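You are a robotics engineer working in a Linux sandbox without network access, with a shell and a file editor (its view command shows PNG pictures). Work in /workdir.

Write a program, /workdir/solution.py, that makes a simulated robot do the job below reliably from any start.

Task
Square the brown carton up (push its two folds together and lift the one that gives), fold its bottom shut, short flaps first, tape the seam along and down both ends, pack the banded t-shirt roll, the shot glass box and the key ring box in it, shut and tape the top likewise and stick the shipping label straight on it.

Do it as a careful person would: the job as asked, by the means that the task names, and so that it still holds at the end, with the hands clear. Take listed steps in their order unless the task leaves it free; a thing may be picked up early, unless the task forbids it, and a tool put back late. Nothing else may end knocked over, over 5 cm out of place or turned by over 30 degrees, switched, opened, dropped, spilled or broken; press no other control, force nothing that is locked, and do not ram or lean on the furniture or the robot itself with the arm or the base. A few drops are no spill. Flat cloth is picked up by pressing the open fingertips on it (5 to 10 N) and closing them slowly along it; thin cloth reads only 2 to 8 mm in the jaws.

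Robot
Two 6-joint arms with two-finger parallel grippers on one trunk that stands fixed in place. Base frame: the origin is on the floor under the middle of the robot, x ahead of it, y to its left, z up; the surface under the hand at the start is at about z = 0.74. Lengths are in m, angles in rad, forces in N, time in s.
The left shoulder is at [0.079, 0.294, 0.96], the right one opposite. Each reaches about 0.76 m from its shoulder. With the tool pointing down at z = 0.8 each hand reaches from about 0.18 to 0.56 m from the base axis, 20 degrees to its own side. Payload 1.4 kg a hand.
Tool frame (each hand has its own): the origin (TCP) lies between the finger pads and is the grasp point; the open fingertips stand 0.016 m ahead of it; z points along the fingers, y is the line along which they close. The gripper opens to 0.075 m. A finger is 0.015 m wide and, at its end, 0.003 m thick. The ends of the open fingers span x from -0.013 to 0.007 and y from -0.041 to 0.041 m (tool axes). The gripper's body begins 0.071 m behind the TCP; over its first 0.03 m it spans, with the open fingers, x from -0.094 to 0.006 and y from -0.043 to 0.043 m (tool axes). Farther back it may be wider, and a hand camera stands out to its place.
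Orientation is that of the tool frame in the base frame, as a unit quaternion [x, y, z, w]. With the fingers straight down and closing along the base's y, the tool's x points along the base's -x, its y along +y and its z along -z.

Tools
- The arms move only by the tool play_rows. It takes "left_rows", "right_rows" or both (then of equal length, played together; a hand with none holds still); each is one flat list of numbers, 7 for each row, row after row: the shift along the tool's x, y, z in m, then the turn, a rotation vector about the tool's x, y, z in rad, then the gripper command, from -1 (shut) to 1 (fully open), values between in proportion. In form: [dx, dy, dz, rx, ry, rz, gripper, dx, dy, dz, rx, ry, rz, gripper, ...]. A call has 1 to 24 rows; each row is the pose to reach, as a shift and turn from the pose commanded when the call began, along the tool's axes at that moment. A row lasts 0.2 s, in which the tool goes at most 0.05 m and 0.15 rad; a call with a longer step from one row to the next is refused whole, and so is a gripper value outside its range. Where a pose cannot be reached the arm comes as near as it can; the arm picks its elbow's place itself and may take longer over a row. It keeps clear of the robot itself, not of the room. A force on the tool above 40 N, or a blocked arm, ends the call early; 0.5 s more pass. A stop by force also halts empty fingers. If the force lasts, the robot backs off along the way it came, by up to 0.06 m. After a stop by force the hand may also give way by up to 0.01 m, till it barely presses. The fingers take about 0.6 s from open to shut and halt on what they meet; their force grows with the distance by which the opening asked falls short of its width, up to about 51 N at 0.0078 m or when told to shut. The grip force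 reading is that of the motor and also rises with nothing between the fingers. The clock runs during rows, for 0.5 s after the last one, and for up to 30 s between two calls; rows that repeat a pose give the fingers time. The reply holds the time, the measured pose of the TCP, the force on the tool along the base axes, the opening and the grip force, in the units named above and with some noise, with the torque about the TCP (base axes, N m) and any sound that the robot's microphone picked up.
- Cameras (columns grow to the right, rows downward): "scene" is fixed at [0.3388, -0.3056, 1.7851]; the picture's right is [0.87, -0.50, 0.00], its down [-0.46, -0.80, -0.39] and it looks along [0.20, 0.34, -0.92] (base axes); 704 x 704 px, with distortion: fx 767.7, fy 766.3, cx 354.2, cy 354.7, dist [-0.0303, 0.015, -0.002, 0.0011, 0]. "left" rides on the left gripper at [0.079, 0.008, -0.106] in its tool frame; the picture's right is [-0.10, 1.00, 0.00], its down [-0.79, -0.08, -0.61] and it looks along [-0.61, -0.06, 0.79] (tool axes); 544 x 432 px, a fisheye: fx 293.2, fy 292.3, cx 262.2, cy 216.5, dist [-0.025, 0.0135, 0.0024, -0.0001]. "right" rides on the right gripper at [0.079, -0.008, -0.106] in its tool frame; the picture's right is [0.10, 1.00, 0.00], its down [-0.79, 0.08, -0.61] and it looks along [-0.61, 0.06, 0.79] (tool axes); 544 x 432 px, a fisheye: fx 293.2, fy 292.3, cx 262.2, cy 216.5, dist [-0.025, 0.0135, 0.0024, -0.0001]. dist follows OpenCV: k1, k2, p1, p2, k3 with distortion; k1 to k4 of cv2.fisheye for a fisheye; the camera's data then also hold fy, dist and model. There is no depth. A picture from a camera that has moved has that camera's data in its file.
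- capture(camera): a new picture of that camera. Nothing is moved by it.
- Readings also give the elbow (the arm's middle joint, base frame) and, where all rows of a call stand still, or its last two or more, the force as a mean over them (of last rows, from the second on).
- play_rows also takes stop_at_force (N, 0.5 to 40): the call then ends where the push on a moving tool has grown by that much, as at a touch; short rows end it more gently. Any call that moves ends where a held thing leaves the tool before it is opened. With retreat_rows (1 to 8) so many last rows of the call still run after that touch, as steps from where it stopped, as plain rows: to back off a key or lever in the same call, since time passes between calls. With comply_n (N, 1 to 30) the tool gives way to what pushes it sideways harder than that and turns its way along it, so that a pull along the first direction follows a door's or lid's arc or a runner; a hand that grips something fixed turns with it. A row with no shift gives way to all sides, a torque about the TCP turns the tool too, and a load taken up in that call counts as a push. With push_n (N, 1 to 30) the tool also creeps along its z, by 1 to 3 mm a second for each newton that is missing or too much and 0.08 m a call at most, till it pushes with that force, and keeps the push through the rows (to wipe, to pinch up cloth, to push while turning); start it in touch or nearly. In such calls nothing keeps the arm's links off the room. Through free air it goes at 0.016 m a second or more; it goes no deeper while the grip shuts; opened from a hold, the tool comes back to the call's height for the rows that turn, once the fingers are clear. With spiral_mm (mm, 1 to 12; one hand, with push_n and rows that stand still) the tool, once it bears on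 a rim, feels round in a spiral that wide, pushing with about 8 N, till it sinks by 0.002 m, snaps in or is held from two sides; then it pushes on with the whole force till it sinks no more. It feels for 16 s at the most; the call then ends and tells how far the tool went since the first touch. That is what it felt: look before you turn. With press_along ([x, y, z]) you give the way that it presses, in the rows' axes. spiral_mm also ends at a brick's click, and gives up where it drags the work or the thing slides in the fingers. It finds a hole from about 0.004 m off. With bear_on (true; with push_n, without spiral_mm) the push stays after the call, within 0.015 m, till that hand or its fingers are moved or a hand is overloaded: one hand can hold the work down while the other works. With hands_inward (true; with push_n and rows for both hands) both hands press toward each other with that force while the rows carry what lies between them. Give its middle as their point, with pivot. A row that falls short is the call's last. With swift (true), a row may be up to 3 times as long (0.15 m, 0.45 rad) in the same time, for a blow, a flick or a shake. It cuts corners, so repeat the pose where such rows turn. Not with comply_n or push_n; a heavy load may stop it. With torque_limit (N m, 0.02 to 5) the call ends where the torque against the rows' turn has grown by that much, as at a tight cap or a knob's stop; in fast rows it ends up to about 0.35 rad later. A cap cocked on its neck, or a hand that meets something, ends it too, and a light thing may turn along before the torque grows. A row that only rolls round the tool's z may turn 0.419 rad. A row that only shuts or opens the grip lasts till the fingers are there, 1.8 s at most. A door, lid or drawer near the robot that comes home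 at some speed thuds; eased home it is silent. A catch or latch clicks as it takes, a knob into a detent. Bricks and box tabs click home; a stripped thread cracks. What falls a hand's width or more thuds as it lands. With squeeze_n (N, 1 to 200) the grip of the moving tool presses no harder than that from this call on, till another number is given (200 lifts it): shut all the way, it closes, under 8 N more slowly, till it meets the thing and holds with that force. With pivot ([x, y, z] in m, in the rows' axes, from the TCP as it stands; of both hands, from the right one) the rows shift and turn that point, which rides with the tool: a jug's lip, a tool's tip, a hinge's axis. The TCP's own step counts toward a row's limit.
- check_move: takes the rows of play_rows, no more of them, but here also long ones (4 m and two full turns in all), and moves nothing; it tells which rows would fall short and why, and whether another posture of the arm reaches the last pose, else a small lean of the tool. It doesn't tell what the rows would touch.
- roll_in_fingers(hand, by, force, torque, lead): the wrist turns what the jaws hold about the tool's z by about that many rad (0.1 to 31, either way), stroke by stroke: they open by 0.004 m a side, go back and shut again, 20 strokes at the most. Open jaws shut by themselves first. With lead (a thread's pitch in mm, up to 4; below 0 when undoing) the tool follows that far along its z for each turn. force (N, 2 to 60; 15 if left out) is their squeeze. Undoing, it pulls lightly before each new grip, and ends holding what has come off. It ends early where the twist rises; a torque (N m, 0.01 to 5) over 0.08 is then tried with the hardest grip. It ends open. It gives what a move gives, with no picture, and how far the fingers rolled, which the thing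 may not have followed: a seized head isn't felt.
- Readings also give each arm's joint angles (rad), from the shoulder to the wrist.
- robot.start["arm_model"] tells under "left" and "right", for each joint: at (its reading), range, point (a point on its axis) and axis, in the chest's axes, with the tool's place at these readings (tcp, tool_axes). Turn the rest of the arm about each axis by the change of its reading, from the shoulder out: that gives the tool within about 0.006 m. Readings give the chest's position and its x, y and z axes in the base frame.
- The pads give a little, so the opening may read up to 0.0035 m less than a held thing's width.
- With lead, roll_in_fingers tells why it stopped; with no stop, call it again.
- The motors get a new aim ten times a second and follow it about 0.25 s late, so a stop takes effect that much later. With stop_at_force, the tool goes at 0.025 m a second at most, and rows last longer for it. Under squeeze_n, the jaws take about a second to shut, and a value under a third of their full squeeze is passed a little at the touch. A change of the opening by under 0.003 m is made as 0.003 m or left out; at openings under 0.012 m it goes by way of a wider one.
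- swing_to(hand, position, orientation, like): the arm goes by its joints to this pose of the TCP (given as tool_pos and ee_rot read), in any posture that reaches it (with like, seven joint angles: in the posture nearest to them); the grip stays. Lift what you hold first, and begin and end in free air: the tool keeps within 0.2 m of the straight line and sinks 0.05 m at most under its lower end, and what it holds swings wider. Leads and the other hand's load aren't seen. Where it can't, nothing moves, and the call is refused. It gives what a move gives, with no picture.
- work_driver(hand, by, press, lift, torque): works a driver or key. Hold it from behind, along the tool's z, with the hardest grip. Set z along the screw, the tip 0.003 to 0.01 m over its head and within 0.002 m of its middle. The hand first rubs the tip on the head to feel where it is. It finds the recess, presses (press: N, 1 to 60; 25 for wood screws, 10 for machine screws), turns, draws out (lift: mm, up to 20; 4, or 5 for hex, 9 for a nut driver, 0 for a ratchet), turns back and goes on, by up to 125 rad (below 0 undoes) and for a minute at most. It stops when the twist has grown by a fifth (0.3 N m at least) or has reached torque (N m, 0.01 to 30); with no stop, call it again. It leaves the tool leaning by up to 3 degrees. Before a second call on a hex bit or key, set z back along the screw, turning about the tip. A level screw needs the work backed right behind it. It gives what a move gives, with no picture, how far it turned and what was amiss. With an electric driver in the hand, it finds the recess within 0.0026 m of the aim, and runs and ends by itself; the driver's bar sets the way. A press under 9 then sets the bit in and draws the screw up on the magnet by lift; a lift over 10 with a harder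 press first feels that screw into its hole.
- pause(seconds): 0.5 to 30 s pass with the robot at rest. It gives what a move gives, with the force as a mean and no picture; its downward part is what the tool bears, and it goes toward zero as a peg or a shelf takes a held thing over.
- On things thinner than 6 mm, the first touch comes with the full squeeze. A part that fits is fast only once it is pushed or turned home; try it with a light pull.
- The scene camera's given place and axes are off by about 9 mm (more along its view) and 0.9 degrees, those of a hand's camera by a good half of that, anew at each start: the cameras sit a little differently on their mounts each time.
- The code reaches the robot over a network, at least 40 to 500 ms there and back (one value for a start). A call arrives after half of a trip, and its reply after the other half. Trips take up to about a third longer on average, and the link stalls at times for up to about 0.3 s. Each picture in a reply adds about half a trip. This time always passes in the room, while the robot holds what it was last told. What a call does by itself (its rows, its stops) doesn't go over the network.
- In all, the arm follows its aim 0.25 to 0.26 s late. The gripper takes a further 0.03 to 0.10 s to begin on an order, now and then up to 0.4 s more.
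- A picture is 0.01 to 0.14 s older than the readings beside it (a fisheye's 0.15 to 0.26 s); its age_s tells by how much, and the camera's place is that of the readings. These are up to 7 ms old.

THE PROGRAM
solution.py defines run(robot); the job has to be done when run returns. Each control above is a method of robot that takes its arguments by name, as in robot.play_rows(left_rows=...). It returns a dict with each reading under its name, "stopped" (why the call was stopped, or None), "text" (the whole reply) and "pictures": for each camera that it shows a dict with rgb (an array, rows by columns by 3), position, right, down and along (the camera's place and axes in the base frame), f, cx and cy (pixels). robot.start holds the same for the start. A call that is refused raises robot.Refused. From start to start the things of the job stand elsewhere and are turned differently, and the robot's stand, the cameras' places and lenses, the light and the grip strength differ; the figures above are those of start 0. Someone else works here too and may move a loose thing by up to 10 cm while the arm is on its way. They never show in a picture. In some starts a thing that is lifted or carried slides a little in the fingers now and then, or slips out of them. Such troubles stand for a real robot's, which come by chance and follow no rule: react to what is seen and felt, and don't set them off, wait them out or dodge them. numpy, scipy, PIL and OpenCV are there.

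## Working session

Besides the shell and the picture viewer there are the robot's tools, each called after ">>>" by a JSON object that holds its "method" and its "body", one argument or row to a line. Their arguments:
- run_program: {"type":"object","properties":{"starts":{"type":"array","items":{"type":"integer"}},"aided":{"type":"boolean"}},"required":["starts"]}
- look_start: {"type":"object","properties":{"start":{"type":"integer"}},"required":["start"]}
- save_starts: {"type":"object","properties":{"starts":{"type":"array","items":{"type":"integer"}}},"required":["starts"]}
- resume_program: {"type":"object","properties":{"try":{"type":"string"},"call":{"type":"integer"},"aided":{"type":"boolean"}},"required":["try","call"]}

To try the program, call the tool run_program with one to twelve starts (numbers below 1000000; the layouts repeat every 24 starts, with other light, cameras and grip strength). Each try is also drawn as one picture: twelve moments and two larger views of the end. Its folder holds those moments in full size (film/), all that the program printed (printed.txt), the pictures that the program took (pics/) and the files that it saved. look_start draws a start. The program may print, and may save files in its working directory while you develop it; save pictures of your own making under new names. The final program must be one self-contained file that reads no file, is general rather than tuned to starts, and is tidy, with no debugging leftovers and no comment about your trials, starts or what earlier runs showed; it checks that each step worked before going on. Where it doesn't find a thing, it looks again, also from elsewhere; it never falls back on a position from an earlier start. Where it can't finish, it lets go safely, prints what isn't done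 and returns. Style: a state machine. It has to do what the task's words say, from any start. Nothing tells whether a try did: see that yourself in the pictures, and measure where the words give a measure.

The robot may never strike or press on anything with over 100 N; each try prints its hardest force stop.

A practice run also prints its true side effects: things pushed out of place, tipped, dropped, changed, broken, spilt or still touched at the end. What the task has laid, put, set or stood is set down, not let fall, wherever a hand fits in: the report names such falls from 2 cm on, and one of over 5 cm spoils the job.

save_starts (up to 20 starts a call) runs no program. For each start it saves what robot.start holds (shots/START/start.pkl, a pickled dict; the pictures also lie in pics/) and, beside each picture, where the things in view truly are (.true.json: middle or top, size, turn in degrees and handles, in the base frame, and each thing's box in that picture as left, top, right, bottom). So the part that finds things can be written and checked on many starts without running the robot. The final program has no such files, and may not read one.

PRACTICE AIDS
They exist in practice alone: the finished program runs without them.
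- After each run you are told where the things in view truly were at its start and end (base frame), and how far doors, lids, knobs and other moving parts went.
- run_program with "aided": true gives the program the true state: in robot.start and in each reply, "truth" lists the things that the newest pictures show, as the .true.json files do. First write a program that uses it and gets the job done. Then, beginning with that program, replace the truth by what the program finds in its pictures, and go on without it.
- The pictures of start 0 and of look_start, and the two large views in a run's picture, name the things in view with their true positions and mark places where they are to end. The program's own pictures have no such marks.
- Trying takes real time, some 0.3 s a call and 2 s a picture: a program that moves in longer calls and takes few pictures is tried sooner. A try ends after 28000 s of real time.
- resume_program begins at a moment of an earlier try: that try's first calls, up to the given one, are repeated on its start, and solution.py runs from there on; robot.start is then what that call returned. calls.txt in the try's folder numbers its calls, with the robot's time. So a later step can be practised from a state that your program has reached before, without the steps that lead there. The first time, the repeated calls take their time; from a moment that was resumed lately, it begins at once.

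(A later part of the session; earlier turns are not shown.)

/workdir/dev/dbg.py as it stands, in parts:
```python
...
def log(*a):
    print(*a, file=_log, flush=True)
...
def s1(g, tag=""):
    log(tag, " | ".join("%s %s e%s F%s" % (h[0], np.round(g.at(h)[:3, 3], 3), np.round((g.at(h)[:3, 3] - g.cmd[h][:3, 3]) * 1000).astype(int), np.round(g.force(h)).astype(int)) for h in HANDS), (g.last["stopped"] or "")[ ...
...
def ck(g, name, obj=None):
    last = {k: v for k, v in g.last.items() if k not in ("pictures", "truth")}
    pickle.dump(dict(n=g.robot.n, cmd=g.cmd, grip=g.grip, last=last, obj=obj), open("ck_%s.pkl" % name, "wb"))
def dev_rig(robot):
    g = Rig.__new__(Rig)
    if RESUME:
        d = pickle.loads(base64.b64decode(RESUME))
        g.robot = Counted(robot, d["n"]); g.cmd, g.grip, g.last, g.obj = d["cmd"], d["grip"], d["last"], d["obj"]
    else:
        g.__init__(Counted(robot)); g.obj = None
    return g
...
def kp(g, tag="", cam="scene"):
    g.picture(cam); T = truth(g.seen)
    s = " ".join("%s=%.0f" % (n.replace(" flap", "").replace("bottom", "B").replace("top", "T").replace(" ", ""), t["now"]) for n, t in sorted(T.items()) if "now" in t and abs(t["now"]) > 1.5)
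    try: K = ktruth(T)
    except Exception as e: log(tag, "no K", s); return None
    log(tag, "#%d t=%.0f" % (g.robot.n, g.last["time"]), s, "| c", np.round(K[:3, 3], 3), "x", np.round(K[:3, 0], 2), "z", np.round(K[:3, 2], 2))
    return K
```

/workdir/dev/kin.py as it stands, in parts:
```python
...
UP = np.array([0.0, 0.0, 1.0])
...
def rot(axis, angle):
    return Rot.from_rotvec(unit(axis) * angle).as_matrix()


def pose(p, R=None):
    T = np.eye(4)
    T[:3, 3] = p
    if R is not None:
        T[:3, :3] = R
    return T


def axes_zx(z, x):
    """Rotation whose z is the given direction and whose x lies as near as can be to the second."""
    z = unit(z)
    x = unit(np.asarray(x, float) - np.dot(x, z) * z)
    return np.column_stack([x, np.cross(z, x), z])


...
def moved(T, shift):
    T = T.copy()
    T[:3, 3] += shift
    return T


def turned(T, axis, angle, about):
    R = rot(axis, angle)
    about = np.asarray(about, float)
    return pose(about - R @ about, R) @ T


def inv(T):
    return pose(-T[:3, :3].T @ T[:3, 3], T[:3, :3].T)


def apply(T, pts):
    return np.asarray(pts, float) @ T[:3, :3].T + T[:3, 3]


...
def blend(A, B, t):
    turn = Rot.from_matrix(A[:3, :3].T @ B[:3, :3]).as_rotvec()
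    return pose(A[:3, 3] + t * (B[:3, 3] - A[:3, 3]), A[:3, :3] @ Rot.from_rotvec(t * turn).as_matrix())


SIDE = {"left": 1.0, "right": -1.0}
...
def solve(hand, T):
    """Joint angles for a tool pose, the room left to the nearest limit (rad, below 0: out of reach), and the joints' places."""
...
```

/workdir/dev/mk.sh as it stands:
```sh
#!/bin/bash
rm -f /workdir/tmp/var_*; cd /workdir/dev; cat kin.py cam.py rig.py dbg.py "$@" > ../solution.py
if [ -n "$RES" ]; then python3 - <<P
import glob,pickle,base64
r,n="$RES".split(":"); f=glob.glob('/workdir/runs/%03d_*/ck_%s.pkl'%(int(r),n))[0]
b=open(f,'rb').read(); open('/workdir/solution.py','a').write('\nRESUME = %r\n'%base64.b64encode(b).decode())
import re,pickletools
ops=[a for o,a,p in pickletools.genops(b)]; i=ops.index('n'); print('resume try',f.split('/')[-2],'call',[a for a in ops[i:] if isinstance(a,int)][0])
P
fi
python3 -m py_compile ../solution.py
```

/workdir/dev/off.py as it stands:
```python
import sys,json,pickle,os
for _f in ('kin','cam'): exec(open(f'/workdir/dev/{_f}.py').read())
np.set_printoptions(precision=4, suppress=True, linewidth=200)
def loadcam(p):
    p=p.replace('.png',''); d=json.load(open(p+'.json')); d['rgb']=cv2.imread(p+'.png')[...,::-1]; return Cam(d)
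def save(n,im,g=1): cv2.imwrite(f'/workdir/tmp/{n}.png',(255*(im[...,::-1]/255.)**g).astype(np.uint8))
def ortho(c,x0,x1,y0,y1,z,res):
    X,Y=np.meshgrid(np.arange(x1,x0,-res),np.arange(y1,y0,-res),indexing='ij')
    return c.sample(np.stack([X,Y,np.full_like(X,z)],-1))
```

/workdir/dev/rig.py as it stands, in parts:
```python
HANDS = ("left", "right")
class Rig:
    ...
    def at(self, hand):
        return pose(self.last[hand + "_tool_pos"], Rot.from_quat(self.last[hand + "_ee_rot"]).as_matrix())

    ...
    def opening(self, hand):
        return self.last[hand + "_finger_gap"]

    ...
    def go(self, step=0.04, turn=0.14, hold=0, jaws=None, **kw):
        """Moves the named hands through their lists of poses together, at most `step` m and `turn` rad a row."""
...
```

View /workdir/tmp/a.png

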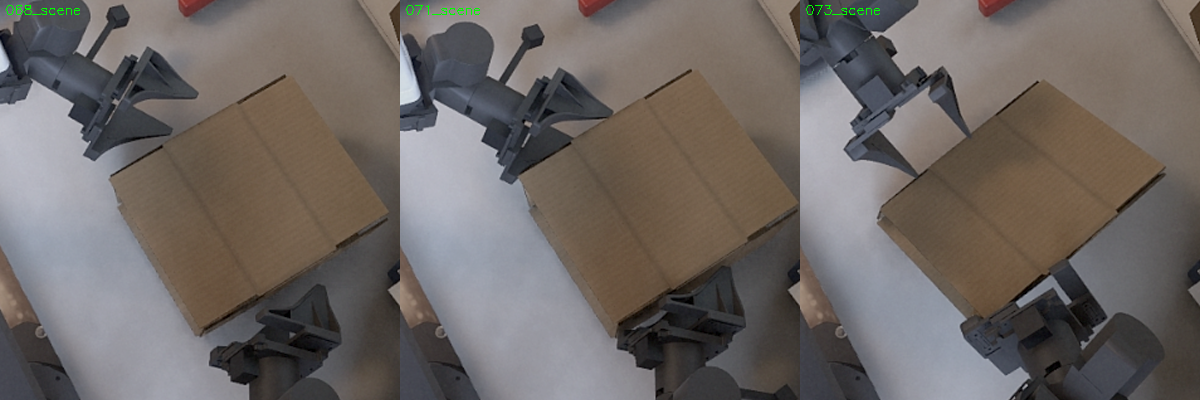

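```bash
cd /workdir; cat > tmp/cl3.py <<'E'
exec(open('dev/off.py').read())
def pinch(F,h,p,th,psi,dz=-0.02,deep=0.012):
    # F level frame at centre; th = roll so far; psi = flap bent outward
    s=SIDE[h]; p=np.radians(p)
    T=pose([-0.121+deep,s*0.1067,dz],axes_zx([np.cos(p),0,-np.sin(p)],[0,0,-1]))
    T=turned(T,UP,-s*np.radians(psi),[-0.047,s*0.1067,0])
    return F@pose([0,0,0],rot([0,1,0],np.radians(th)))@T
def room(c,p,th,psi):
    o=[]
    for h in SIDE:
        q,r,J=solve(h,pinch(pose(c),h,p,th,psi)); o.append(r if not(J[3][0]<0.19 and abs(J[3][1])<0.2) else min(r,-0.01))
    return min(o)
for psi in (0,20):
  print('psi',psi)
  for c in ([0.44,0.13,0.818],[0.48,0.13,0.818],[0.52,0.13,0.818],[0.44,0.02,0.818],[0.48,0.02,0.818],[0.52,0.02,0.818]):
    print('  ',c,' '.join('%5.2f'%room(c,p,0,psi) for p in range(10,46,5)))
  for c in ([0.26,0.02,0.865],[0.30,0.02,0.865],[0.34,0.02,0.865],[0.38,0.02,0.865],[0.30,0.1,0.865]):
    print('  ',c,' '.join('%5.2f'%room(c,p,90,psi) for p in range(10,46,5)))
E
python3 tmp/cl3.py
```

```text
psi 0
   [0.44, 0.13, 0.818] -1.15 -0.88 -0.51 -0.10 -0.02  0.04  0.11  0.18
   [0.48, 0.13, 0.818] -0.78 -0.51 -0.21  0.08  0.12  0.18  0.25  0.33
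   [0.52, 0.13, 0.818] -0.51 -0.27 -0.01  0.23  0.28  0.34  0.41  0.48
   [0.44, 0.02, 0.818] -0.31 -0.01 -0.01  0.23  0.27  0.33  0.38  0.45
   [0.48, 0.02, 0.818] -0.24  0.01  0.26  0.33  0.38  0.43  0.49  0.56
   [0.52, 0.02, 0.818] -0.15  0.08  0.31  0.45  0.50  0.55  0.62  0.69
   [0.26, 0.02, 0.865]  0.12  0.06 -0.00 -0.07 -0.13 -0.19 -0.25 -0.32
   [0.3, 0.02, 0.865]  0.07 -0.00 -0.08 -0.15 -0.23 -0.30 -0.38 -0.46
   [0.34, 0.02, 0.865] -0.00 -0.09 -0.18 -0.28 -0.38 -0.48 -0.60 -0.74
   [0.38, 0.02, 0.865] -0.12 -0.24 -0.38 -0.61 -0.66 -0.74 -0.79 -0.84
   [0.3, 0.1, 0.865] -0.03 -0.11 -0.20 -0.29 -0.39 -0.51 -0.68 -0.77
psi 20
   [0.44, 0.13, 0.818] -1.19 -0.92 -0.56 -0.14 -0.03  0.03  0.10  0.18
   [0.48, 0.13, 0.818] -0.77 -0.50 -0.20  0.08  0.13  0.19  0.26  0.33
   [0.52, 0.13, 0.818] -0.48 -0.24  0.02  0.24  0.29  0.35  0.42  0.49
   [0.44, 0.02, 0.818] -0.84 -0.57 -0.26  0.06  0.10  0.16  0.23  0.31
   [0.48, 0.02, 0.818] -0.58 -0.34 -0.07  0.19  0.24  0.30  0.37  0.45
   [0.52, 0.02, 0.818] -0.37 -0.15  0.08  0.31  0.38  0.45  0.52  0.60
   [0.26, 0.02, 0.865]  0.29  0.22  0.15  0.08  0.01 -0.06 -0.13 -0.20
   [0.3, 0.02, 0.865]  0.26  0.18  0.10  0.02 -0.07 -0.15 -0.23 -0.31
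   [0.34, 0.02, 0.865]  0.21  0.12  0.02 -0.07 -0.17 -0.27 -0.37 -0.48
   [0.38, 0.02, 0.865]  0.14  0.03 -0.09 -0.20 -0.34 -0.49 -0.74 -0.83
   [0.3, 0.1, 0.865]  0.17  0.09  0.02 -0.05 -0.12 -0.19 -0.26 -0.37
```

```bash
cd /workdir
cat > dev/e15.py <<'E'
def both(seq): return {h: [s[h] for s in seq] for h in HANDS}
def level(K):
    return pose(K[:3, 3], rot(UP, np.arctan2(K[1, 0], K[0, 0]) - np.pi / 2))
def pinch(F, p, psi=0, deep=0.012, dz=-0.022):
    r = {}; p = np.radians(p)
    for h in HANDS:
        s = SIDE[h]
        T = pose([-0.121 + deep, s * 0.1067, dz], axes_zx([np.cos(p), 0, -np.sin(p)], [0, 0, -1]))
        r[h] = F @ turned(T, UP, -s * np.radians(psi), [-0.047, s * 0.1067, 0])
    return r
def run(robot):
    g = dev_rig(robot); K = g.obj; F = level(K); p0 = 25
    g.go(**{h: moved(g.at(h), [0, SIDE[h] * 0.04, 0.1]) for h in HANDS}, jaws={"left": 0.05, "right": 0.05})
    up = {h: moved(T, [0.02, SIDE[h] * 0.08, 0.1]) for h, T in pinch(F, 50, 0, -0.03).items()}
    side = {h: moved(T, [0, SIDE[h] * 0.06, 0.01]) for h, T in pinch(F, 35, 0, -0.035).items()}
    g.go(**both([up, side, pinch(F, p0 + 3, 0, -0.03)])); s1(g, "pre"); kp(g)
    g.go(**pinch(F, p0), step=0.012); s1(g, "in"); kp(g)
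    g.go(jaws={"left": 0, "right": 0}, hold=4); s1(g, "pinched"); log(g.opening("left"), g.opening("right")); kp(g); ck(g, "pinched", F)
    E = pose([0.31, 0.02, 0.865]); seq = []
    for t in np.linspace(0, 1, 9):
        a = np.radians(83 * t); M = blend(F, E, t); M[2, 3] = 0.74 + 0.125 * np.sin(a) + 0.078 * np.cos(a) + 0.025
        seq.append(pinch(M @ pose([0, 0, 0], rot([0, 1, 0], a)), p0, 15 * t))
    g.go(**both(seq[:5]), turn=0.08); s1(g, "mid"); kp(g); g.go(**both(seq[5:]), turn=0.08); s1(g, "end"); kp(g)
    g.go(**{h: moved(g.cmd[h], [0, 0, -0.028]) for h in HANDS}, step=0.01); s1(g, "down"); kp(g)
    g.go(jaws={"left": 0.04, "right": 0.04}, hold=3); K = kp(g, "stands"); ck(g, "up", K)
E
RES=28:mid dev/mk.sh e15.py
```

```text
resume try 028_start14 call 49
```

>>> {"method": "resume_program", "body": {
  "try": "028_start14",
  "call": 49,
  "aided": true
}}

```text
start 14: the program ran to its end; ended at 137 s after 15 calls; force stops 0; side effects: none; picture: runs/029_start14/film.png
truly, at the start (base frame, m): banded t-shirt roll middle [0.453, 0.375, 0.76], turned 15.0 degrees; brown carton inside top [0.418, 0.173, 0.818], turned -88.0 degrees; shot glass box middle [0.525, -0.192, 0.762], turned -73.0 degrees; key ring box middle [0.381, -0.274, 0.753], turned 40.0 degrees; shipping label middle [0.641, -0.197, 0.815], turned -86.0 degrees; brown carton left bottom flap middle [0.377, 0.202, 0.748], turned to 0.0 degrees (shut 90.0, open 0.0); brown carton front bottom flap middle [0.374, 0.172, 0.742], turned to 0.0 degrees (shut 90.0, open 0.0); brown carton left wall middle [0.462, 0.205, 0.748], turned to 2.0 degrees (shut 90.0, open 0.0); silicone wrap middle [0.472, -0.398, 0.772], turned -90.0 degrees; silicone wrap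 middle [0.472, -0.315, 0.772], turned -90.0 degrees; brown carton back bottom flap middle [0.38, 0.022, 0.751], turned to 0.0 degrees (shut 90.0, open 0.0); brown carton left top flap middle [0.547, 0.208, 0.748], turned to 0.0 degrees (shut 90.0, open 0.0); brown carton front top flap middle [0.552, 0.178, 0.742], turned to 0.0 degrees (shut 90.0, open 0.0); brown carton right bottom flap middle [0.385, -0.008, 0.744], turned to -0.0 degrees (shut 90.0, open 0.0); brown carton back wall middle [0.468, 0.025, 0.751], turned to 178.0 degrees (shut 90.0, open 0.0); silicone wrap middle [0.555, -0.398, 0.772], turned -90.0 degrees
truly, at the end (base frame, m): brown carton middle [0.503, 0.04, 0.742], turned -90.0 degrees; banded t-shirt roll middle [0.27, 0.389, 0.76], turned 0.0 degrees; brown carton inside top [0.459, 0.04, 0.818], turned -90.0 degrees; shot glass box middle [0.253, -0.342, 0.762], turned -179.0 degrees; key ring box middle [0.248, -0.418, 0.753], turned 1.0 degrees; shipping label middle [0.641, -0.197, 0.815], turned -86.0 degrees; brown carton back bottom flap middle [0.415, 0.023, 0.894], turned to 0.0 degrees (shut 90.0, open 0.0); brown carton left bottom flap middle [0.419, 0.138, 0.818], turned to 1.5 degrees (shut 90.0, open 0.0); brown carton right bottom flap middle [0.419, -0.074, 0.818], turned to 1.4 degrees (shut 90.0, open 0.0); brown carton back wall middle [0.503, 0.023, 0.894], turned to 96.5 degrees (shut 90.0, open 0.0); brown carton left wall middle [0.503, 0.139, 0.818], turned to 83.5 degrees (shut 90.0, open 0.0); brown carton right wall middle [0.504, -0.075, 0.818], turned to 83.5 degrees (shut 90.0, open 0.0); brown carton front bottom flap middle [0.415, 0.04, 0.742], turned to 0.1 degrees (shut 90.0, open 0.0); brown carton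 back top flap middle [0.592, 0.023, 0.894], turned to 0.0 degrees (shut 90.0, open 0.0); brown carton left top flap middle [0.588, 0.139, 0.818], turned to 0.0 degrees (shut 90.0, open 0.0); brown carton right top flap middle [0.588, -0.075, 0.818], turned to -0.0 degrees (shut 90.0, open 0.0)
truly, parts that move: brown carton left bottom flap turns from 90 (shut) to 0 (open) degrees: 0 at the start, 0 to 4.1 on the way, 1.5 at the end; brown carton front bottom flap turns from 90 (shut) to 0 (open) degrees: 0 at the start, -0.1 to 0.1 on the way, 0.1 at the end; brown carton left wall turns from 90 (shut) to 0 (open) degrees: 2 at the start, 2 to 88.9 on the way, 83.5 at the end; brown carton back bottom flap turns from 90 (shut) to 0 (open) degrees: 0 at the start, 0 to 0 on the way, 0 at the end; brown carton left top flap turns from 90 (shut) to 0 (open) degrees: 0 at the start, 0 to 0 on the way, 0 at the end; brown carton front top flap turns from 90 (shut) to 0 (open) degrees: 0 at the start, 0 to 0 on the way, 0 at the end; brown carton right bottom flap turns from 90 (shut) to 0 (open) degrees: -0 at the start, -0 to 5.7 on the way, 1.4 at the end; brown carton back wall turns from 90 (shut) to 0 (open) degrees: 178 at the start, 91.1 to 178 on the way, 96.5 at the end
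```

```bash
cd /workdir; dev/show
```

```text
/workdir/runs/029_start14/
   >> left hand out of reach, approached as far as the arm can: row 17 (row 17: the arm would meet the robot's body; short by 0.007 m and 0.017 rad)
pre l [0.327 0.175 0.815] e[0 0 0] F[0 0 2] | r [ 0.329 -0.159  0.808] e[0 0 0] F[1 1 4] 
 #52 t=117 backwall=96 leftwall=84 rightwall=84 | c [0.482 0.013 0.818] x [-0.02  1.    0.03] z [ 1.    0.02 -0.  ]
in l [0.367 0.118 0.794] e[-3  2 -3] F[0 3 0] | r [ 0.374 -0.103  0.793] e[-1 -5 -3] F[-3 -2  3] 
 #54 t=120 backwall=96 leftwall=84 rightB=2 rightwall=84 | c [0.503 0.032 0.818] x [-0.    1.    0.03] z [1. 0. 0.]
pinched l [0.367 0.117 0.793] e[-3  1 -3] F[0 0 0] | r [ 0.374 -0.101  0.794] e[-1 -3 -3] F[ 0 -1  1] 
0.0 0.0
 #56 t=123 backwall=96 leftwall=84 rightwall=84 | c [0.503 0.032 0.818] x [-0.    1.    0.03] z [1. 0. 0.]
mid l [0.296 0.128 0.959] e[-3 -2 -2] F[-2  0 -2] | r [ 0.301 -0.098  0.958] e[ 0  2 -3] F[-4 -2 -2] 
 #58 t=128 backwall=96 leftwall=84 rightwall=84 | c [0.503 0.031 0.818] x [0.   1.   0.03] z [ 1. -0. -0.]
!!REACH left -0.02 [0.3791 0.2932 1.5115 1.5548 1.2306 0.2681] [0.2751 0.1427 1.002 ]
!!REACH right -0.0 [0.4857 0.3494 1.4344 1.5374 1.2095 0.3793] [ 0.2751 -0.1027  1.002 ]
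end l [0.274 0.142 0.999] e[-2  0 -3] F[ 2 -2  1] | r [ 0.274 -0.102  1.   ] e[-2  1 -2] F[4 2 2] 
 #60 t=132 backwall=96 leftwall=84 rightwall=84 | c [0.503 0.031 0.818] x [0.   1.   0.03] z [ 1. -0. -0.]
!!REACH left 0.02 [0.3791 0.2936 1.5479 1.5179 1.2306 0.2681] [0.2751 0.1427 0.9927]
down l [0.274 0.142 0.974] e[-1  0  0] F[0 0 2] | r [ 0.274 -0.101  0.973] e[-1  2 -1] F[0 1 1] 
 #62 t=134 backwall=96 leftwall=84 rightwall=84 | c [0.503 0.031 0.818] x [0.   1.   0.03] z [ 1. -0. -0.]
stands #64 t=136 backwall=96 leftwall=84 rightwall=84 | c [0.503 0.031 0.818] x [0.   1.   0.03] z [ 1. -0. -0.]
64 136.7 s capture
```

```bash
cd /workdir; cat > dev/e16.py <<'E'
def row(g, h, T, grip):
    D = inv(g.cmd[h]) @ T
    return [float(v) for v in (*D[:3, 3], *Rot.from_matrix(D[:3, :3]).as_rotvec(), grip)]
def rand(rng, h, lo, hi, pit=(10, 120)):
    while True:
        p = np.radians(rng.uniform(*pit)); yaw = rng.uniform(-1.1, 0.4) * SIDE[h]
        R = axes_zx([np.cos(p), 0, -np.sin(p)], [-np.sin(p), 0, -np.cos(p)]) @ rot([1, 0, 0], rng.uniform(-0.7, 0.7)) @ rot([0, 0, 1], rng.uniform(-1.8, 1.8))
        T = pose(rng.uniform(lo, hi), rot(UP, yaw) @ R)
        if solve(h, T)[1] > 0.08: return T
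def run(robot):
    g = dev_rig(robot); rng = np.random.default_rng(0); out = []
    t0 = time.time()
    for k in range(700):
        while True:
            T = rand(rng, "left", [0.12, -0.15, 0.76], [0.42, 0.45, 1.05])
            if solve("left", T)[2][3][0] < 0.25 and min(solve("left", blend(g.cmd["left"], T, t))[1] for t in (0.25, 0.5, 0.75)) > 0.03: break
        try: r = robot.check_move(left_rows=row(g, "left", T, 1.0))["text"]
        except robot.Refused as e: r = "REF " + str(e)
        out.append((T, g.cmd["right"], r))
    for k in range(900):
        while True:
            L = rand(rng, "left", [0.28, -0.05, 0.78], [0.55, 0.25, 1.0]); R = rand(rng, "right", L[:3, 3] + [-0.15, -0.22, -0.1], L[:3, 3] + [0.15, 0.02, 0.1])
            if min(solve(h, blend(g.cmd[h], T, t))[1] for h, T in (("left", L), ("right", R)) for t in (0.25, 0.5, 0.75)) > 0.03: break
        try: r = robot.check_move(left_rows=row(g, "left", L, 1.0), right_rows=row(g, "right", R, 1.0))["text"]
        except robot.Refused as e: r = "REF " + str(e)
        out.append((L, R, r))
    pickle.dump((g.cmd, out), open("guard.pkl", "wb")); log(time.time() - t0)
E
dev/mk.sh e16.py
```

```text
(no output)
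```

>>> {"method": "run_program", "body": {
  "starts": [14]
}}

```text
start 14: the program ran to its end; ended at 681 s after 1600 calls; force stops 0; side effects: none; picture: runs/030_start14/film.png
truly, at the start (base frame, m): banded t-shirt roll middle [0.453, 0.375, 0.76], turned 15.0 degrees; brown carton inside top [0.418, 0.173, 0.818], turned -88.0 degrees; shot glass box middle [0.525, -0.192, 0.762], turned -73.0 degrees; key ring box middle [0.381, -0.274, 0.753], turned 40.0 degrees; shipping label middle [0.641, -0.197, 0.815], turned -86.0 degrees; brown carton left bottom flap middle [0.377, 0.202, 0.748], turned to 0.0 degrees (shut 90.0, open 0.0); brown carton front bottom flap middle [0.374, 0.172, 0.742], turned to 0.0 degrees (shut 90.0, open 0.0); brown carton left wall middle [0.462, 0.205, 0.748], turned to 2.0 degrees (shut 90.0, open 0.0); silicone wrap middle [0.472, -0.398, 0.772], turned -90.0 degrees; silicone wrap middle [0.472, -0.315, 0.772], turned -90.0 degrees; brown carton back bottom flap middle [0.38, 0.022, 0.751], turned to 0.0 degrees (shut 90.0, open 0.0); brown carton left top flap middle [0.547, 0.208, 0.748], turned to 0.0 degrees (shut 90.0, open 0.0); brown carton front top flap middle [0.552, 0.178, 0.742], turned to 0.0 degrees (shut 90.0, open 0.0); brown carton right bottom flap middle [0.385, -0.008, 0.744], turned to -0.0 degrees (shut 90.0, open 0.0); brown carton back wall middle [0.468, 0.025, 0.751], turned to 178.0 degrees (shut 90.0, open 0.0); silicone wrap middle [0.555, -0.398, 0.772], turned -90.0 degrees
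truly, at the end (base frame, m): banded t-shirt roll middle [0.453, 0.375, 0.76], turned 15.0 degrees; brown carton inside top [0.418, 0.173, 0.818], turned -88.0 degrees; shot glass box middle [0.525, -0.192, 0.762], turned -73.0 degrees; key ring box middle [0.381, -0.274, 0.753], turned 40.0 degrees; shipping label middle [0.641, -0.197, 0.815], turned -86.0 degrees; brown carton left bottom flap middle [0.377, 0.202, 0.748], turned to 0.0 degrees (shut 90.0, open 0.0); brown carton front bottom flap middle [0.374, 0.172, 0.742], turned to 0.0 degrees (shut 90.0, open 0.0); brown carton left wall middle [0.462, 0.205, 0.748], turned to 2.0 degrees (shut 90.0, open 0.0); silicone wrap middle [0.472, -0.398, 0.772], turned -90.0 degrees; silicone wrap middle [0.472, -0.315, 0.772], turned -90.0 degrees; brown carton back bottom flap middle [0.38, 0.022, 0.751], turned to 0.0 degrees (shut 90.0, open 0.0); brown carton left top flap middle [0.547, 0.208, 0.748], turned to 0.0 degrees (shut 90.0, open 0.0); brown carton front top flap middle [0.552, 0.178, 0.742], turned to 0.0 degrees (shut 90.0, open 0.0); brown carton right bottom flap middle [0.385, -0.008, 0.744], turned to -0.0 degrees (shut 90.0, open 0.0); brown carton back wall middle [0.468, 0.025, 0.751], turned to 178.0 degrees (shut 90.0, open 0.0); silicone wrap middle [0.555, -0.398, 0.772], turned -90.0 degrees
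truly, parts that move: brown carton left bottom flap turns from 90 (shut) to 0 (open) degrees: 0 at the start, 0 to 0 on the way, 0 at the end; brown carton front bottom flap turns from 90 (shut) to 0 (open) degrees: 0 at the start, 0 to 0 on the way, 0 at the end; brown carton left wall turns from 90 (shut) to 0 (open) degrees: 2 at the start, 2 to 2 on the way, 2 at the end; brown carton back bottom flap turns from 90 (shut) to 0 (open) degrees: 0 at the start, 0 to 0 on the way, 0 at the end; brown carton left top flap turns from 90 (shut) to 0 (open) degrees: 0 at the start, 0 to 0 on the way, 0 at the end; brown carton front top flap turns from 90 (shut) to 0 (open) degrees: 0 at the start, 0 to 0 on the way, 0 at the end; brown carton right bottom flap turns from 90 (shut) to 0 (open) degrees: -0 at the start, -0 to -0 on the way, -0 at the end; brown carton back wall turns from 90 (shut) to 0 (open) degrees: 178 at the start, 178 to 178 on the way, 178 at the end
```

```bash
cd /workdir; dev/show; python3 - <<'E'
import pickle,glob,re,collections
cmd,out=pickle.load(open(sorted(glob.glob('runs/*/guard.pkl'))[-1],'rb'))
c=collections.Counter(re.sub(r'-?[\d.]+','#',r) for _,_,r in out)
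for k,v in c.most_common(14): print(v,k[:420])
E
```

```text
/workdir/runs/030_start14/
307.0466101169586
1600 681.2 s check_move
1049 every row is in reach
152 left hand would fall short: row # (row #: the arm would meet the other arm; short by # m and # rad; another posture of the arm reaches the last pose)
right hand would fall short: row # (row #: the arm would meet the other arm; short by # m and # rad; another posture of the arm reaches the last pose)
133 left hand would fall short: row # (row #: the arm would meet the robot's body; short by # m and # rad; no clear posture reaches the last pose from here)
120 left hand would fall short: row # (row #: the arm would meet the robot's body; short by # m and # rad; no clear posture reaches the last pose from here; it does with the tool turned by [#, #, #] rad about the base axes)
44 right hand would fall short: row # (row #: the arm would meet the other arm; short by # m and # rad; another posture of the arm reaches the last pose)
23 right hand would fall short: row # (row #: the arm would meet the robot's body; short by # m and # rad; no clear posture reaches the last pose from here; it does with the tool turned by [#, #, #] rad about the base axes)
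16 left hand would fall short: row # (row #: the arm would meet the other arm; short by # m and # rad; another posture of the arm reaches the last pose)
right hand would fall short: row # (row #: the arm would meet the other arm; short by # m and # rad; no clear posture reaches the last pose from here; it does with the tool turned by [#, #, #] rad about the base axes)
14 right hand would fall short: row # (row #: the arm would meet the other arm; short by # m and # rad; no clear posture reaches the last pose from here; it does with the tool turned by [#, #, #] rad about the base axes)
13 right hand would fall short: row # (row #: the arm would meet the robot's body; short by # m and # rad; no clear posture reaches the last pose from here)
10 left hand would fall short: row # (row #: the arm would meet the robot's body; short by # m and # rad; another posture of the arm reaches the last pose)
10 left hand would fall short: row # (row #: the arm would meet the other arm; short by # m and # rad; another posture of the arm reaches the last pose)
8 right hand would fall short: row # (row #: the arm would meet the robot's body; short by # m and # rad; another posture of the arm reaches the last pose)
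2 left hand would fall short: row # (row #: the arm would meet the robot's body; short by # m and # rad; no clear posture reaches the last pose from here; it does with the tool turned by [#, #, #] rad about the base axes)
right hand would fall short: row # (row #: the arm would meet the other arm; short by # m and # rad; another posture of the arm reaches the last pose)
1 left hand would fall short: row # (row #: the arm would meet the other arm; short by # m and # rad; no clear posture reaches the last pose from here; it does with the tool turned by [#, #, #] rad about the base axes)
```

```bash
cd /workdir; cat > tmp/fitg.py <<'E'
exec(open('dev/off.py').read())
from scipy.optimize import minimize
cmd,out=pickle.load(open('runs/030_start14/guard.pkl','rb'))
def pts(h,T):
    q,r,(s,e,k,w)=solve(h,T)
    P=[e+(k-e)*t for t in (0,.25,.5,.75)]+[k,(k+w)/2,w]+list(apply(T,[[-.044,0,-.125],[-.044,0,-.085],[-.02,0,-.04],[0,0,0],[.085,.008*SIDE[h],-.11],[-.044,.06,-.085],[-.044,-.06,-.085],[0,.038,0],[0,-.038,0]]))
    return np.array(P)
grp=np.array([0,0,0,0,1,1,1,2,3,4,5,6,7,7,8,8])
A=np.array([pts('left',L) for L,R,r in out[:700]]+[pts('right',R)*[1,-1,1] for L,R,r in out[700:] if 'other arm' not in r and 'left hand would' not in r])
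y=np.array(["body" in r for L,R,r in out[:700]]+["body" in r for L,R,r in out[700:] if 'other arm' not in r and 'left hand would' not in r])
print(len(y),y.mean())
for name,i in (('knuckle',4),('wrist',6)):
    print(name)
    for yy in np.arange(-0.05,0.5,0.04):
        print('%5.2f'%yy,' '.join((lambda m:'%2d/%-2d'%(y[m].sum(),m.sum()) if m.any() else '  .  ')((abs(A[:,i,1]-yy)<0.02)&(abs(A[:,i,0]-xx)<0.01)) for xx in np.arange(0.06,0.29,0.02)))
def clear(p,A):
    d=np.linalg.norm(np.maximum(np.abs(A[...,:2])-[p[0],p[1]],0),axis=-1)-p[4:13][grp]
    d2=np.linalg.norm(np.maximum(np.abs(A-[0.06,0.3,0.9])-[0,0,0.06],0),axis=-1)-p[2]-p[4:13][grp]
    return np.minimum(d.min(1),d2[:,4:].min(1))
p0=np.array([0.1,0.15,0.05,0,.04,.04,.04,.05,.03,.01,.02,.02,.01])
f=lambda p:np.logaddexp(0,np.where(y,1,-1)*clear(p,A)/0.004).mean()+5*((p-p0)**2).sum()
p=minimize(f,p0,method='Powell').x; c=clear(p,A); print(p,((c<0)!=y).sum(),np.sort(c[y])[-8:],np.sort(c[~y])[:8])
B=[(pts('left',L),pts('right',R),'other arm' in r) for L,R,r in out[700:] if 'body' not in r]
D=np.array([np.linalg.norm(a[:,None]-b[None],axis=-1) for a,b,_ in B]); y2=np.array([b[2] for b in B])
cl=lambda r:(D-r[grp][:,None]-r[grp][None]).min((1,2))
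r0=np.array([.04,.04,.04,.05,.03,.01,.02,.02,.01])
r=minimize(lambda r:np.logaddexp(0,np.where(y2,1,-1)*cl(r)/0.004).mean()+5*((r-r0)**2).sum(),r0,method='Powell').x; c=cl(r)
print(r,len(y2),y2.sum(),((c<0)!=y2).sum(),np.sort(c[y2])[-25:],np.sort(c[~y2])[:8])
E
python3 tmp/fitg.py
```

```text
1353 0.22394678492239467
knuckle
-0.05  0/2   3/4   0/2   1/2   1/4   4/9   2/7   1/6   2/6   1/4   1/1   0/2 
-0.01  0/1   1/4   1/3   1/5   4/9   2/8   1/5   2/8   2/11  0/8   1/3   0/4 
 0.03  4/7   4/4   2/6   3/6   2/4   2/7   7/11  2/9   2/14  1/7   1/5   0/7 
 0.07  2/3   3/4   2/5   4/7   0/3   4/18  3/9   0/15  1/8   0/5   0/1   0/4 
 0.11  3/5   5/10  7/8   2/7   3/7   7/18  4/8   2/10  2/14  0/10  2/8   1/12
 0.15  0/2   1/3   3/7   0/6   3/11  1/8   2/7   3/19  3/13  0/5   0/6   0/8 
 0.19  1/2   2/2   3/4   2/8   6/8   3/7   4/9   1/12  2/10  2/5   1/4   0/2 
 0.23  2/2   1/1   2/5   0/2   2/5   1/8   3/13  2/9   0/3   2/5   2/6   0/2 
 0.27  2/3   2/6   1/4   1/7   1/10  0/7   2/8   1/5   2/4   1/2    .    0/2 
 0.31  4/9   1/4   1/2   1/7   3/7   3/7   1/9   1/5   1/2   0/2   1/2   0/1 
 0.35   .    1/3    .    0/3   1/5   1/6   2/5   3/4   1/3   1/4    .    0/1 
 0.39   .    2/4    .    0/1   1/2   0/3    .    0/1   0/3   1/2   1/1    .  
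 0.43   .     .    1/1   1/3   1/2   0/3   1/2    .    1/3   0/1   0/1   0/1 
 0.47   .    1/1   1/1   0/1   0/3   1/1   1/3   1/3   2/3   1/1   3/4    .  
wrist
-0.05  0/2   3/4   1/1   2/3   3/9   3/9   2/6   0/3   3/7   1/11  0/2   1/2 
-0.01  4/5   1/3   1/4   1/4   2/4   4/9   3/10  1/6   1/5   0/10  0/8   0/2 
 0.03  1/2   6/10  3/4   5/7   0/2   1/3   5/13  6/12  2/13  2/16  0/3   0/3 
 0.07  2/5   4/7   2/7   8/11  1/4   2/7   4/10  4/13  3/11  2/10  0/11  0/3 
 0.11  1/1   1/2   1/1   1/6   2/5   3/12  1/7   2/10  1/7   2/15  0/5   1/4 
 0.15   .    2/2   4/4   1/3   3/7   0/3   6/10  4/8   2/7   1/12  0/4   0/3 
 0.19  2/2   2/2   1/1   3/4   3/5   0/1   7/9   2/12  3/13  1/7   0/4    .  
 0.23   .    0/1   0/1   1/2   1/3   1/6   2/8   3/6   4/12  0/6   0/3   0/1 
 0.27  1/1   4/4    .    0/1    .    2/5   2/5   2/5   1/7   2/6   0/1   0/1 
 0.31  0/1   1/2   2/2   1/2   2/4   2/4   5/8   1/5   0/4   1/10   .     .  
 0.35   .    0/1   0/1   0/2   2/3   3/6   0/2   2/4   2/5   1/7    .     .  
 0.39   .    0/1   2/3   1/2   1/1   0/2   1/5   0/1   2/5   0/6    .     .  
 0.43   .     .    2/3   1/2   0/4   2/3    .    0/3   1/2   1/2    .     .  
 0.47   .    1/1    .     .    1/3    .    2/5   0/3   3/4   4/8    .     .  
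[ 0.1487  0.2052  0.1024  0.     -0.0066 -0.0047  0.002   0.002   0.002   0.002  -0.0024  0.0012  0.0012] 213 [0.0212 0.0279 0.0321 0.0339 0.0362 0.0488 0.0776 0.0928] [-0.0304 -0.0274 -0.0266 -0.0198 -0.0135 -0.0107 -0.0067 -0.0065]
[ 0.0336  0.0649  0.0341  0.0348  0.0239 -0.0067  0.      0.0043 -0.0091] 848 239 45 [-0.0003 -0.0003  0.0002  0.0004  0.0005  0.0006  0.0012  0.0022  0.0027  0.0029  0.0037  0.0072  0.0072  0.0122  0.0124  0.0167  0.018   0.0184  0.0235  0.0326  0.0354  0.0358  0.0461  0.0469
  0.0495] [-0.0866 -0.0558 -0.0399 -0.0246 -0.0202 -0.0166 -0.0137 -0.0128]
```

```bash
cd /workdir; cat > tmp/fitg2.py <<'E'
exec(open('tmp/fitg.py').read().split("for name,i in")[0])
Ts=[('left',L) for L,R,r in out[:700]]+[('right',R) for L,R,r in out[700:] if 'other arm' not in r and 'left hand would' not in r]
Q=np.array([solve(h,T)[0] for h,T in Ts])
X=np.hstack([Q,A.reshape(len(A),-1)]); names=['q%d'%(i+1) for i in range(6)]+['p%d%s'%(i,c) for i in range(A.shape[1]) for c in 'xyz']
def tree(m,d):
    if d==4 or y[m].sum() in (0,m.sum()) or m.sum()<15: return
    best=None
    for j in range(X.shape[1]):
        o=np.argsort(X[m,j]); yy=y[m][o]; n=len(yy); c=np.cumsum(yy)[:-1]; k=np.arange(1,n); t=yy.sum()
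        gi=c*(1-c/k)+(t-c)*(1-(t-c)/(n-k)); i=np.argmin(gi)
        if best is None or gi[i]<best[0]: best=(gi[i],j,X[m,j][o][i])
    _,j,t=best
    for s,mm in (('<=',m&(X[:,j]<=t)),('>',m&(X[:,j]>t))):
        print('  '*d,names[j],s,round(t,3),y[mm].sum(),'/',mm.sum()); tree(mm,d+1)
tree(np.ones(len(y),bool),0)
E
python3 tmp/fitg2.py
```

```text
1353 0.22394678492239467
 p9x <= 0.227 248 / 433
   p10z <= 0.896 206 / 235
     p7z <= 0.98 175 / 184
       p8x <= 0.225 166 / 170
       p8x > 0.225 9 / 14
     p7z > 0.98 31 / 51
       p14x <= 0.185 21 / 23
       p14x > 0.185 10 / 28
   p10z > 0.896 42 / 198
     p3x <= 0.023 12 / 13
     p3x > 0.023 30 / 185
       q3 <= 2.43 4 / 119
       q3 > 2.43 26 / 66
 p9x > 0.227 55 / 920
   p11z <= 0.865 51 / 240
     p11x <= 0.192 44 / 50
       q5 <= 1.45 4 / 9
       q5 > 1.45 40 / 41
     p11x > 0.192 7 / 190
       p8x <= 0.226 5 / 7
       p8x > 0.226 2 / 183
   p11z > 0.865 4 / 680
     p8z <= 0.854 3 / 25
       p7x <= 0.231 3 / 3
       p7x > 0.231 0 / 22
     p8z > 0.854 1 / 655
       p11x <= 0.119 1 / 13
       p11x > 0.119 0 / 642
```

```bash
cd /workdir; cat > tmp/fitg3.py <<'E'
exec(open('tmp/fitg2.py').read().split("def tree")[0])
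def box(A,x,z,y0,y1):
    d=np.stack([A[...,0]-x,np.maximum(y0-A[...,1],A[...,1]-y1),A[...,2]-z],-1)
    return np.linalg.norm(np.maximum(d,0),axis=-1)+np.minimum(d.max(-1),0)
def clear(p,A):
    r=p[6:15][grp]
    a=(box(A,p[0],p[1],-2,2)-r).min(1)
    b=(box(A,p[2],p[3],0.3-p[4],0.3+p[4])-r)[:,4:].min(1)
    return np.minimum(a,b)
p0=np.array([0.17,0.86,0.1,1.0,0.04,0,.04,.04,.04,.05,.03,.01,.02,.02,.01])
f=lambda p:np.minimum(np.logaddexp(0,np.where(y,1,-1)*clear(p,A)/0.003),8).mean()+3*((p-p0)**2).sum()
p=minimize(f,p0,method='Powell').x; p=minimize(f,p,method='Nelder-Mead',options=dict(maxiter=4000)).x; c=clear(p,A); print(p,((c<0)!=y).sum(),np.sort(c[y])[-25:],np.sort(c[~y])[:8])
for i in np.argsort(-c*y)[:10]: print(round(c[i],3),Q[i],A[i,[4,6,10,11]].round(2).tolist())
E
python3 tmp/fitg3.py
```

```text
1353 0.22394678492239467
[ 0.16    0.8407  0.0978  0.9986  0.0595 -0.      0.0402  0.0395  0.0405  0.071   0.0417  0.0104  0.0279  0.0135  0.0318] 39 [-0.0005 -0.0003  0.      0.0013  0.0014  0.0032  0.0032  0.0036  0.0037  0.0053  0.0054  0.0055  0.0061  0.007   0.0096  0.0099  0.0135  0.0169  0.017   0.0284  0.0321  0.0323  0.0532  0.0805
  0.1453] [-0.025  -0.0154 -0.0109 -0.0109 -0.0107 -0.0073 -0.0057 -0.0053]
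0.145 [ 1.7331  0.4569  1.3085  1.3519  2.3944 -0.658 ] [[-0.0, -0.08, 1.21], [-0.0, -0.09, 1.13], [0.14, -0.08, 1.04], [0.11, -0.0, 1.16]]
0.08 [ 1.8295  0.0456  2.3057 -0.1584  2.6379 -0.5632] [[-0.0, 0.06, 1.09], [-0.02, 0.0, 1.05], [0.13, -0.06, 0.99], [0.09, 0.07, 0.99]]
0.053 [ 1.6461 -0.2578  2.5306  0.0871  2.7723  0.3984] [[0.05, 0.12, 1.1], [0.04, 0.07, 1.05], [0.19, 0.03, 0.97], [0.08, 0.11, 0.92]]
0.032 [ 1.3199 -0.2576  2.3582  0.9893  2.2472  0.9649] [[0.11, 0.11, 1.14], [0.11, 0.11, 1.07], [0.18, 0.14, 0.92], [0.05, 0.17, 0.96]]
0.032 [ 1.8552 -0.0917  2.2154  0.9971  2.4386  0.1732] [[-0.01, 0.07, 1.15], [-0.01, 0.07, 1.07], [0.12, 0.08, 0.96], [0.06, 0.19, 1.02]]
0.028 [ 1.1624 -0.6311  2.7796  0.3273  2.4509  1.1563] [[0.1, 0.21, 1.09], [0.12, 0.16, 1.03], [0.24, 0.14, 0.91], [0.1, 0.12, 0.9]]
0.017 [ 1.4029  0.095   2.4658  0.0349  2.1288 -1.0726] [[0.1, 0.07, 1.05], [0.1, 0.04, 0.99], [0.23, 0.01, 0.87], [0.22, 0.11, 0.97]]
0.017 [ 0.2274 -0.3087  2.5941  1.0358  1.8428 -1.8913] [[0.22, 0.26, 1.1], [0.21, 0.27, 1.02], [0.21, 0.35, 0.87], [0.28, 0.38, 0.99]]
0.013 [ 2.0302 -0.4113  2.4907  1.1589  2.5959  0.1061] [[-0.01, 0.16, 1.14], [-0.01, 0.17, 1.06], [0.14, 0.15, 0.98], [0.09, 0.26, 1.04]]
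0.01 [-0.2826 -1.2619  2.7129  0.45    1.9273  0.0855] [[0.06, 0.3, 1.13], [0.13, 0.32, 1.11], [0.25, 0.41, 1.01], [0.14, 0.34, 0.97]]
```

```bash
cd /workdir
python3 - <<'E'
import json,glob
for s in range(24):
    T={}
    for f in glob.glob(f'shots/{s}/pics/*.true.json'):
        for t in json.load(open(f))['things']: T.setdefault(t['name'],t)
    def p(n):
        t=T.get(n)
        if not t: return '-'.center(17)
        c=t.get('centre') or t['top']; return '%4.2f,%5.2f,%4.0f  '%(c[0],c[1],t.get('yaw',0))
    print('%2d'%s,*[p(n) for n in('brown carton inside','shipping label','label feeder','red tape gun','banded t-shirt roll','shot glass box','key ring box')])
E
```

```text
 0 0.52, 0.14,-118   0.70,-0.10,-119           -                 -         0.37, 0.31,  27   0.53,-0.23,-144   0.30,-0.12, 166  
 1 0.51, 0.17,-107   0.68,-0.15, -90           -                 -         0.43, 0.37,  81   0.59,-0.17, -99   0.41,-0.13, -25  
 2 0.42, 0.05, -74   0.65,-0.24,-104           -                 -         0.31, 0.28, -67   0.51,-0.25, 134   0.27,-0.15,  75  
 3 0.46, 0.01, -82   0.70,-0.29,-102           -                 -         0.34, 0.23, -50   0.32,-0.15,  37   0.55,-0.32, 132  
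 4 0.44, 0.10, -61   0.71,-0.18, -84           -                 -         0.43, 0.37, 175   0.58,-0.21, -84   0.39,-0.16,  72  
 5 0.43, 0.19, -86   0.62,-0.12, -90           -                 -         0.30, 0.06, -91   0.47,-0.14,-164   0.30,-0.18,-123  
 6 0.44, 0.14, -12   0.64,-0.14, -82           -                 -         0.42, 0.40, -89   0.53,-0.16,  93   0.23,-0.01, -16  
 7 0.47, 0.06, -90   0.49,-0.28,-103   0.52,-0.29,-103   0.56, 0.26,   4   0.28, 0.07,  82   0.35,-0.31, -91   0.30,-0.13,-100  
 8 0.40, 0.11, -97   0.60,-0.23, -83           -                 -         0.33, 0.33, 118   0.49,-0.22,  16   0.33,-0.23, -64  
 9 0.38, 0.06, -54   0.65,-0.21,-116           -                 -         0.29, 0.29,-150   0.25,-0.23, 134   0.28,-0.10, 159  
10 0.39, 0.06, -99   0.70,-0.30,-103           -                 -         0.41, 0.26, 131   0.32,-0.25,   1   0.46,-0.31,  31  
11 0.45, 0.10, -98   0.62,-0.25, -53           -                 -         0.33, 0.26,  63   0.49,-0.21, -81   0.30,-0.21,-166  
12 0.46,-0.01, -98   0.66,-0.37,-101           -                 -         0.30, 0.20,-132   0.69,-0.10, 157   0.31,-0.32,-178  
13 0.50, 0.18, -98   0.64,-0.19,-101           -                 -         0.31, 0.22, -97   0.53,-0.20,-136   0.38,-0.25,  62  
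14 0.42, 0.17, -88   0.64,-0.20, -86           -                 -         0.45, 0.38,  15   0.53,-0.19, -73   0.38,-0.27,  40  
15 0.46, 0.03, -90   0.62,-0.30, -80           -                 -         0.33, 0.23,-179   0.43,-0.30,-111   0.26,-0.22,-169  
16 0.47, 0.09, -86   0.65,-0.23, -63           -                 -         0.35, 0.25,-142   0.50,-0.23,-102   0.28,-0.11, -89  
17 0.43, 0.06,-132   0.66,-0.20,-120           -                 -         0.42, 0.26, 152   0.54,-0.28, -83   0.41,-0.29, 166  
18 0.45, 0.05, 162   0.65,-0.15, -78           -                 -         0.34, 0.31,  33   0.27,-0.15, -15   0.53,-0.22, 140  
19 0.31, 0.09,-116   0.60,-0.26,-106   0.62,-0.27,-106           -         0.44, 0.29,   1   0.41,-0.23,-164   0.59,-0.01, -12  
20 0.46, 0.10, -91   0.61,-0.24, -63   0.63,-0.23, -63           -         0.25, 0.26,-138   0.41,-0.25, -49   0.28,-0.08, -60  
21 0.45, 0.11, -69   0.65,-0.19, -94           -                 -         0.30, 0.32,-118   0.38,-0.12,   1   0.53,-0.22,  67  
22 0.47, 0.14,-113   0.59,-0.18,-110           -                 -         0.27, 0.28,  89   0.50,-0.22, -95   0.36,-0.14, -72  
23 0.49, 0.15,-105   0.60,-0.22, -92           -                 -         0.37, 0.35,  17   0.29,-0.11, -66   0.47,-0.16, -14  
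```

```bash
cd /workdir; python3 - <<'E'
s=open('dev/e15.py').read()
a=s.index('    g = dev_rig'); b=s.index('    g.go(**pinch(F, p0), step')
s=s[:a]+'''    g = dev_rig(robot); F = level(kp(g)); p0 = 25
    g.go(**pinch(F, p0, 0, -0.028), jaws={"left": 0.05, "right": 0.05}, hold=2); s1(g, "pre"); kp(g)
'''+s[b:]
s=s.replace("pose([0.31, 0.02, 0.865])","pose([0.30, 0.02, 0.865])").replace("83 * t","81 * t").replace("15 * t","18 * t")
open('dev/e15.py','w').write(s)
E
RES=29:pinched dev/mk.sh e15.py
```

```text
resume try 029_start14 call 56
```

>>> {"method": "resume_program", "body": {
  "try": "029_start14",
  "call": 56,
  "aided": true
}}

```text
start 14: the program ran to its end; ended at 146 s after 15 calls; force stops 0; side effects: carton left bottom is still touched; picture: runs/031_start14/film.png
truly, at the start (base frame, m): banded t-shirt roll middle [0.453, 0.375, 0.76], turned 15.0 degrees; brown carton inside top [0.418, 0.173, 0.818], turned -88.0 degrees; shot glass box middle [0.525, -0.192, 0.762], turned -73.0 degrees; key ring box middle [0.381, -0.274, 0.753], turned 40.0 degrees; shipping label middle [0.641, -0.197, 0.815], turned -86.0 degrees; brown carton left bottom flap middle [0.377, 0.202, 0.748], turned to 0.0 degrees (shut 90.0, open 0.0); brown carton front bottom flap middle [0.374, 0.172, 0.742], turned to 0.0 degrees (shut 90.0, open 0.0); brown carton left wall middle [0.462, 0.205, 0.748], turned to 2.0 degrees (shut 90.0, open 0.0); silicone wrap middle [0.472, -0.398, 0.772], turned -90.0 degrees; silicone wrap middle [0.472, -0.315, 0.772], turned -90.0 degrees; brown carton back bottom flap middle [0.38, 0.022, 0.751], turned to 0.0 degrees (shut 90.0, open 0.0); brown carton left top flap middle [0.547, 0.208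, 0.748], turned to 0.0 degrees (shut 90.0, open 0.0); brown carton front top flap middle [0.552, 0.178, 0.742], turned to 0.0 degrees (shut 90.0, open 0.0); brown carton right bottom flap middle [0.385, -0.008, 0.744], turned to -0.0 degrees (shut 90.0, open 0.0); brown carton back wall middle [0.468, 0.025, 0.751], turned to 178.0 degrees (shut 90.0, open 0.0); silicone wrap middle [0.555, -0.398, 0.772], turned -90.0 degrees
truly, at the end (base frame, m): brown carton middle [0.253, 0.01, 0.848], turned -84.0 degrees; banded t-shirt roll middle [0.27, 0.389, 0.76], turned 0.0 degrees; brown carton inside top [0.302, 0.015, 0.922], turned -84.0 degrees; shot glass box middle [0.253, -0.342, 0.762], turned -179.0 degrees; key ring box middle [0.248, -0.418, 0.753], turned 1.0 degrees; shipping label middle [0.641, -0.197, 0.815], turned -86.0 degrees; brown carton left bottom flap middle [0.275, 0.113, 0.957], turned to -4.8 degrees (shut 90.0, open 0.0); brown carton right bottom flap middle [0.295, -0.104, 0.958], turned to -0.8 degrees (shut 90.0, open 0.0); brown carton left wall middle [0.312, 0.113, 0.881], turned to 81.7 degrees (shut 90.0, open 0.0); brown carton right wall middle [0.333, -0.1, 0.882], turned to 81.7 degrees (shut 90.0, open 0.0); brown carton front bottom flap middle [0.215, 0.007, 0.928], turned to 1.1 degrees (shut 90.0, open 0.0); brown carton back bottom flap middle [0.352, -0.001, 0.994], turned to 1.4 degrees (shut 90.0, open 0.0); brown carton back wall middle [0.391, 0.003, 0.915], turned to 98.3 degrees (shut 90.0, open 0.0); brown carton left top flap middle [0.349, 0.118, 0.805], turned to -3.1 degrees (shut 90.0, open 0.0); brown carton right top flap middle [0.37, -0.096, 0.805], turned to 0.6 degrees (shut 90.0, open 0.0); brown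 carton front top flap middle [0.298, 0.014, 0.772], turned to 10.3 degrees (shut 90.0, open 0.0)
truly, parts that move: brown carton left bottom flap turns from 90 (shut) to 0 (open) degrees: 0 at the start, -16.6 to 1.5 on the way, -4.8 at the end; brown carton front bottom flap turns from 90 (shut) to 0 (open) degrees: 0 at the start, 0 to 1.1 on the way, 1.1 at the end; brown carton left wall turns from 90 (shut) to 0 (open) degrees: 2 at the start, 2 to 91.4 on the way, 81.7 at the end; brown carton back bottom flap turns from 90 (shut) to 0 (open) degrees: 0 at the start, 0 to 1.4 on the way, 1.4 at the end; brown carton left top flap turns from 90 (shut) to 0 (open) degrees: 0 at the start, -3.1 to 0 on the way, -3.1 at the end; brown carton front top flap turns from 90 (shut) to 0 (open) degrees: 0 at the start, 0 to 11.1 on the way, 10.3 at the end; brown carton right bottom flap turns from 90 (shut) to 0 (open) degrees: -0 at the start, -7.8 to 1.7 on the way, -0.8 at the end; brown carton back wall turns from 90 (shut) to 0 (open) degrees: 178 at the start, 88.6 to 178 on the way, 98.3 at the end
```

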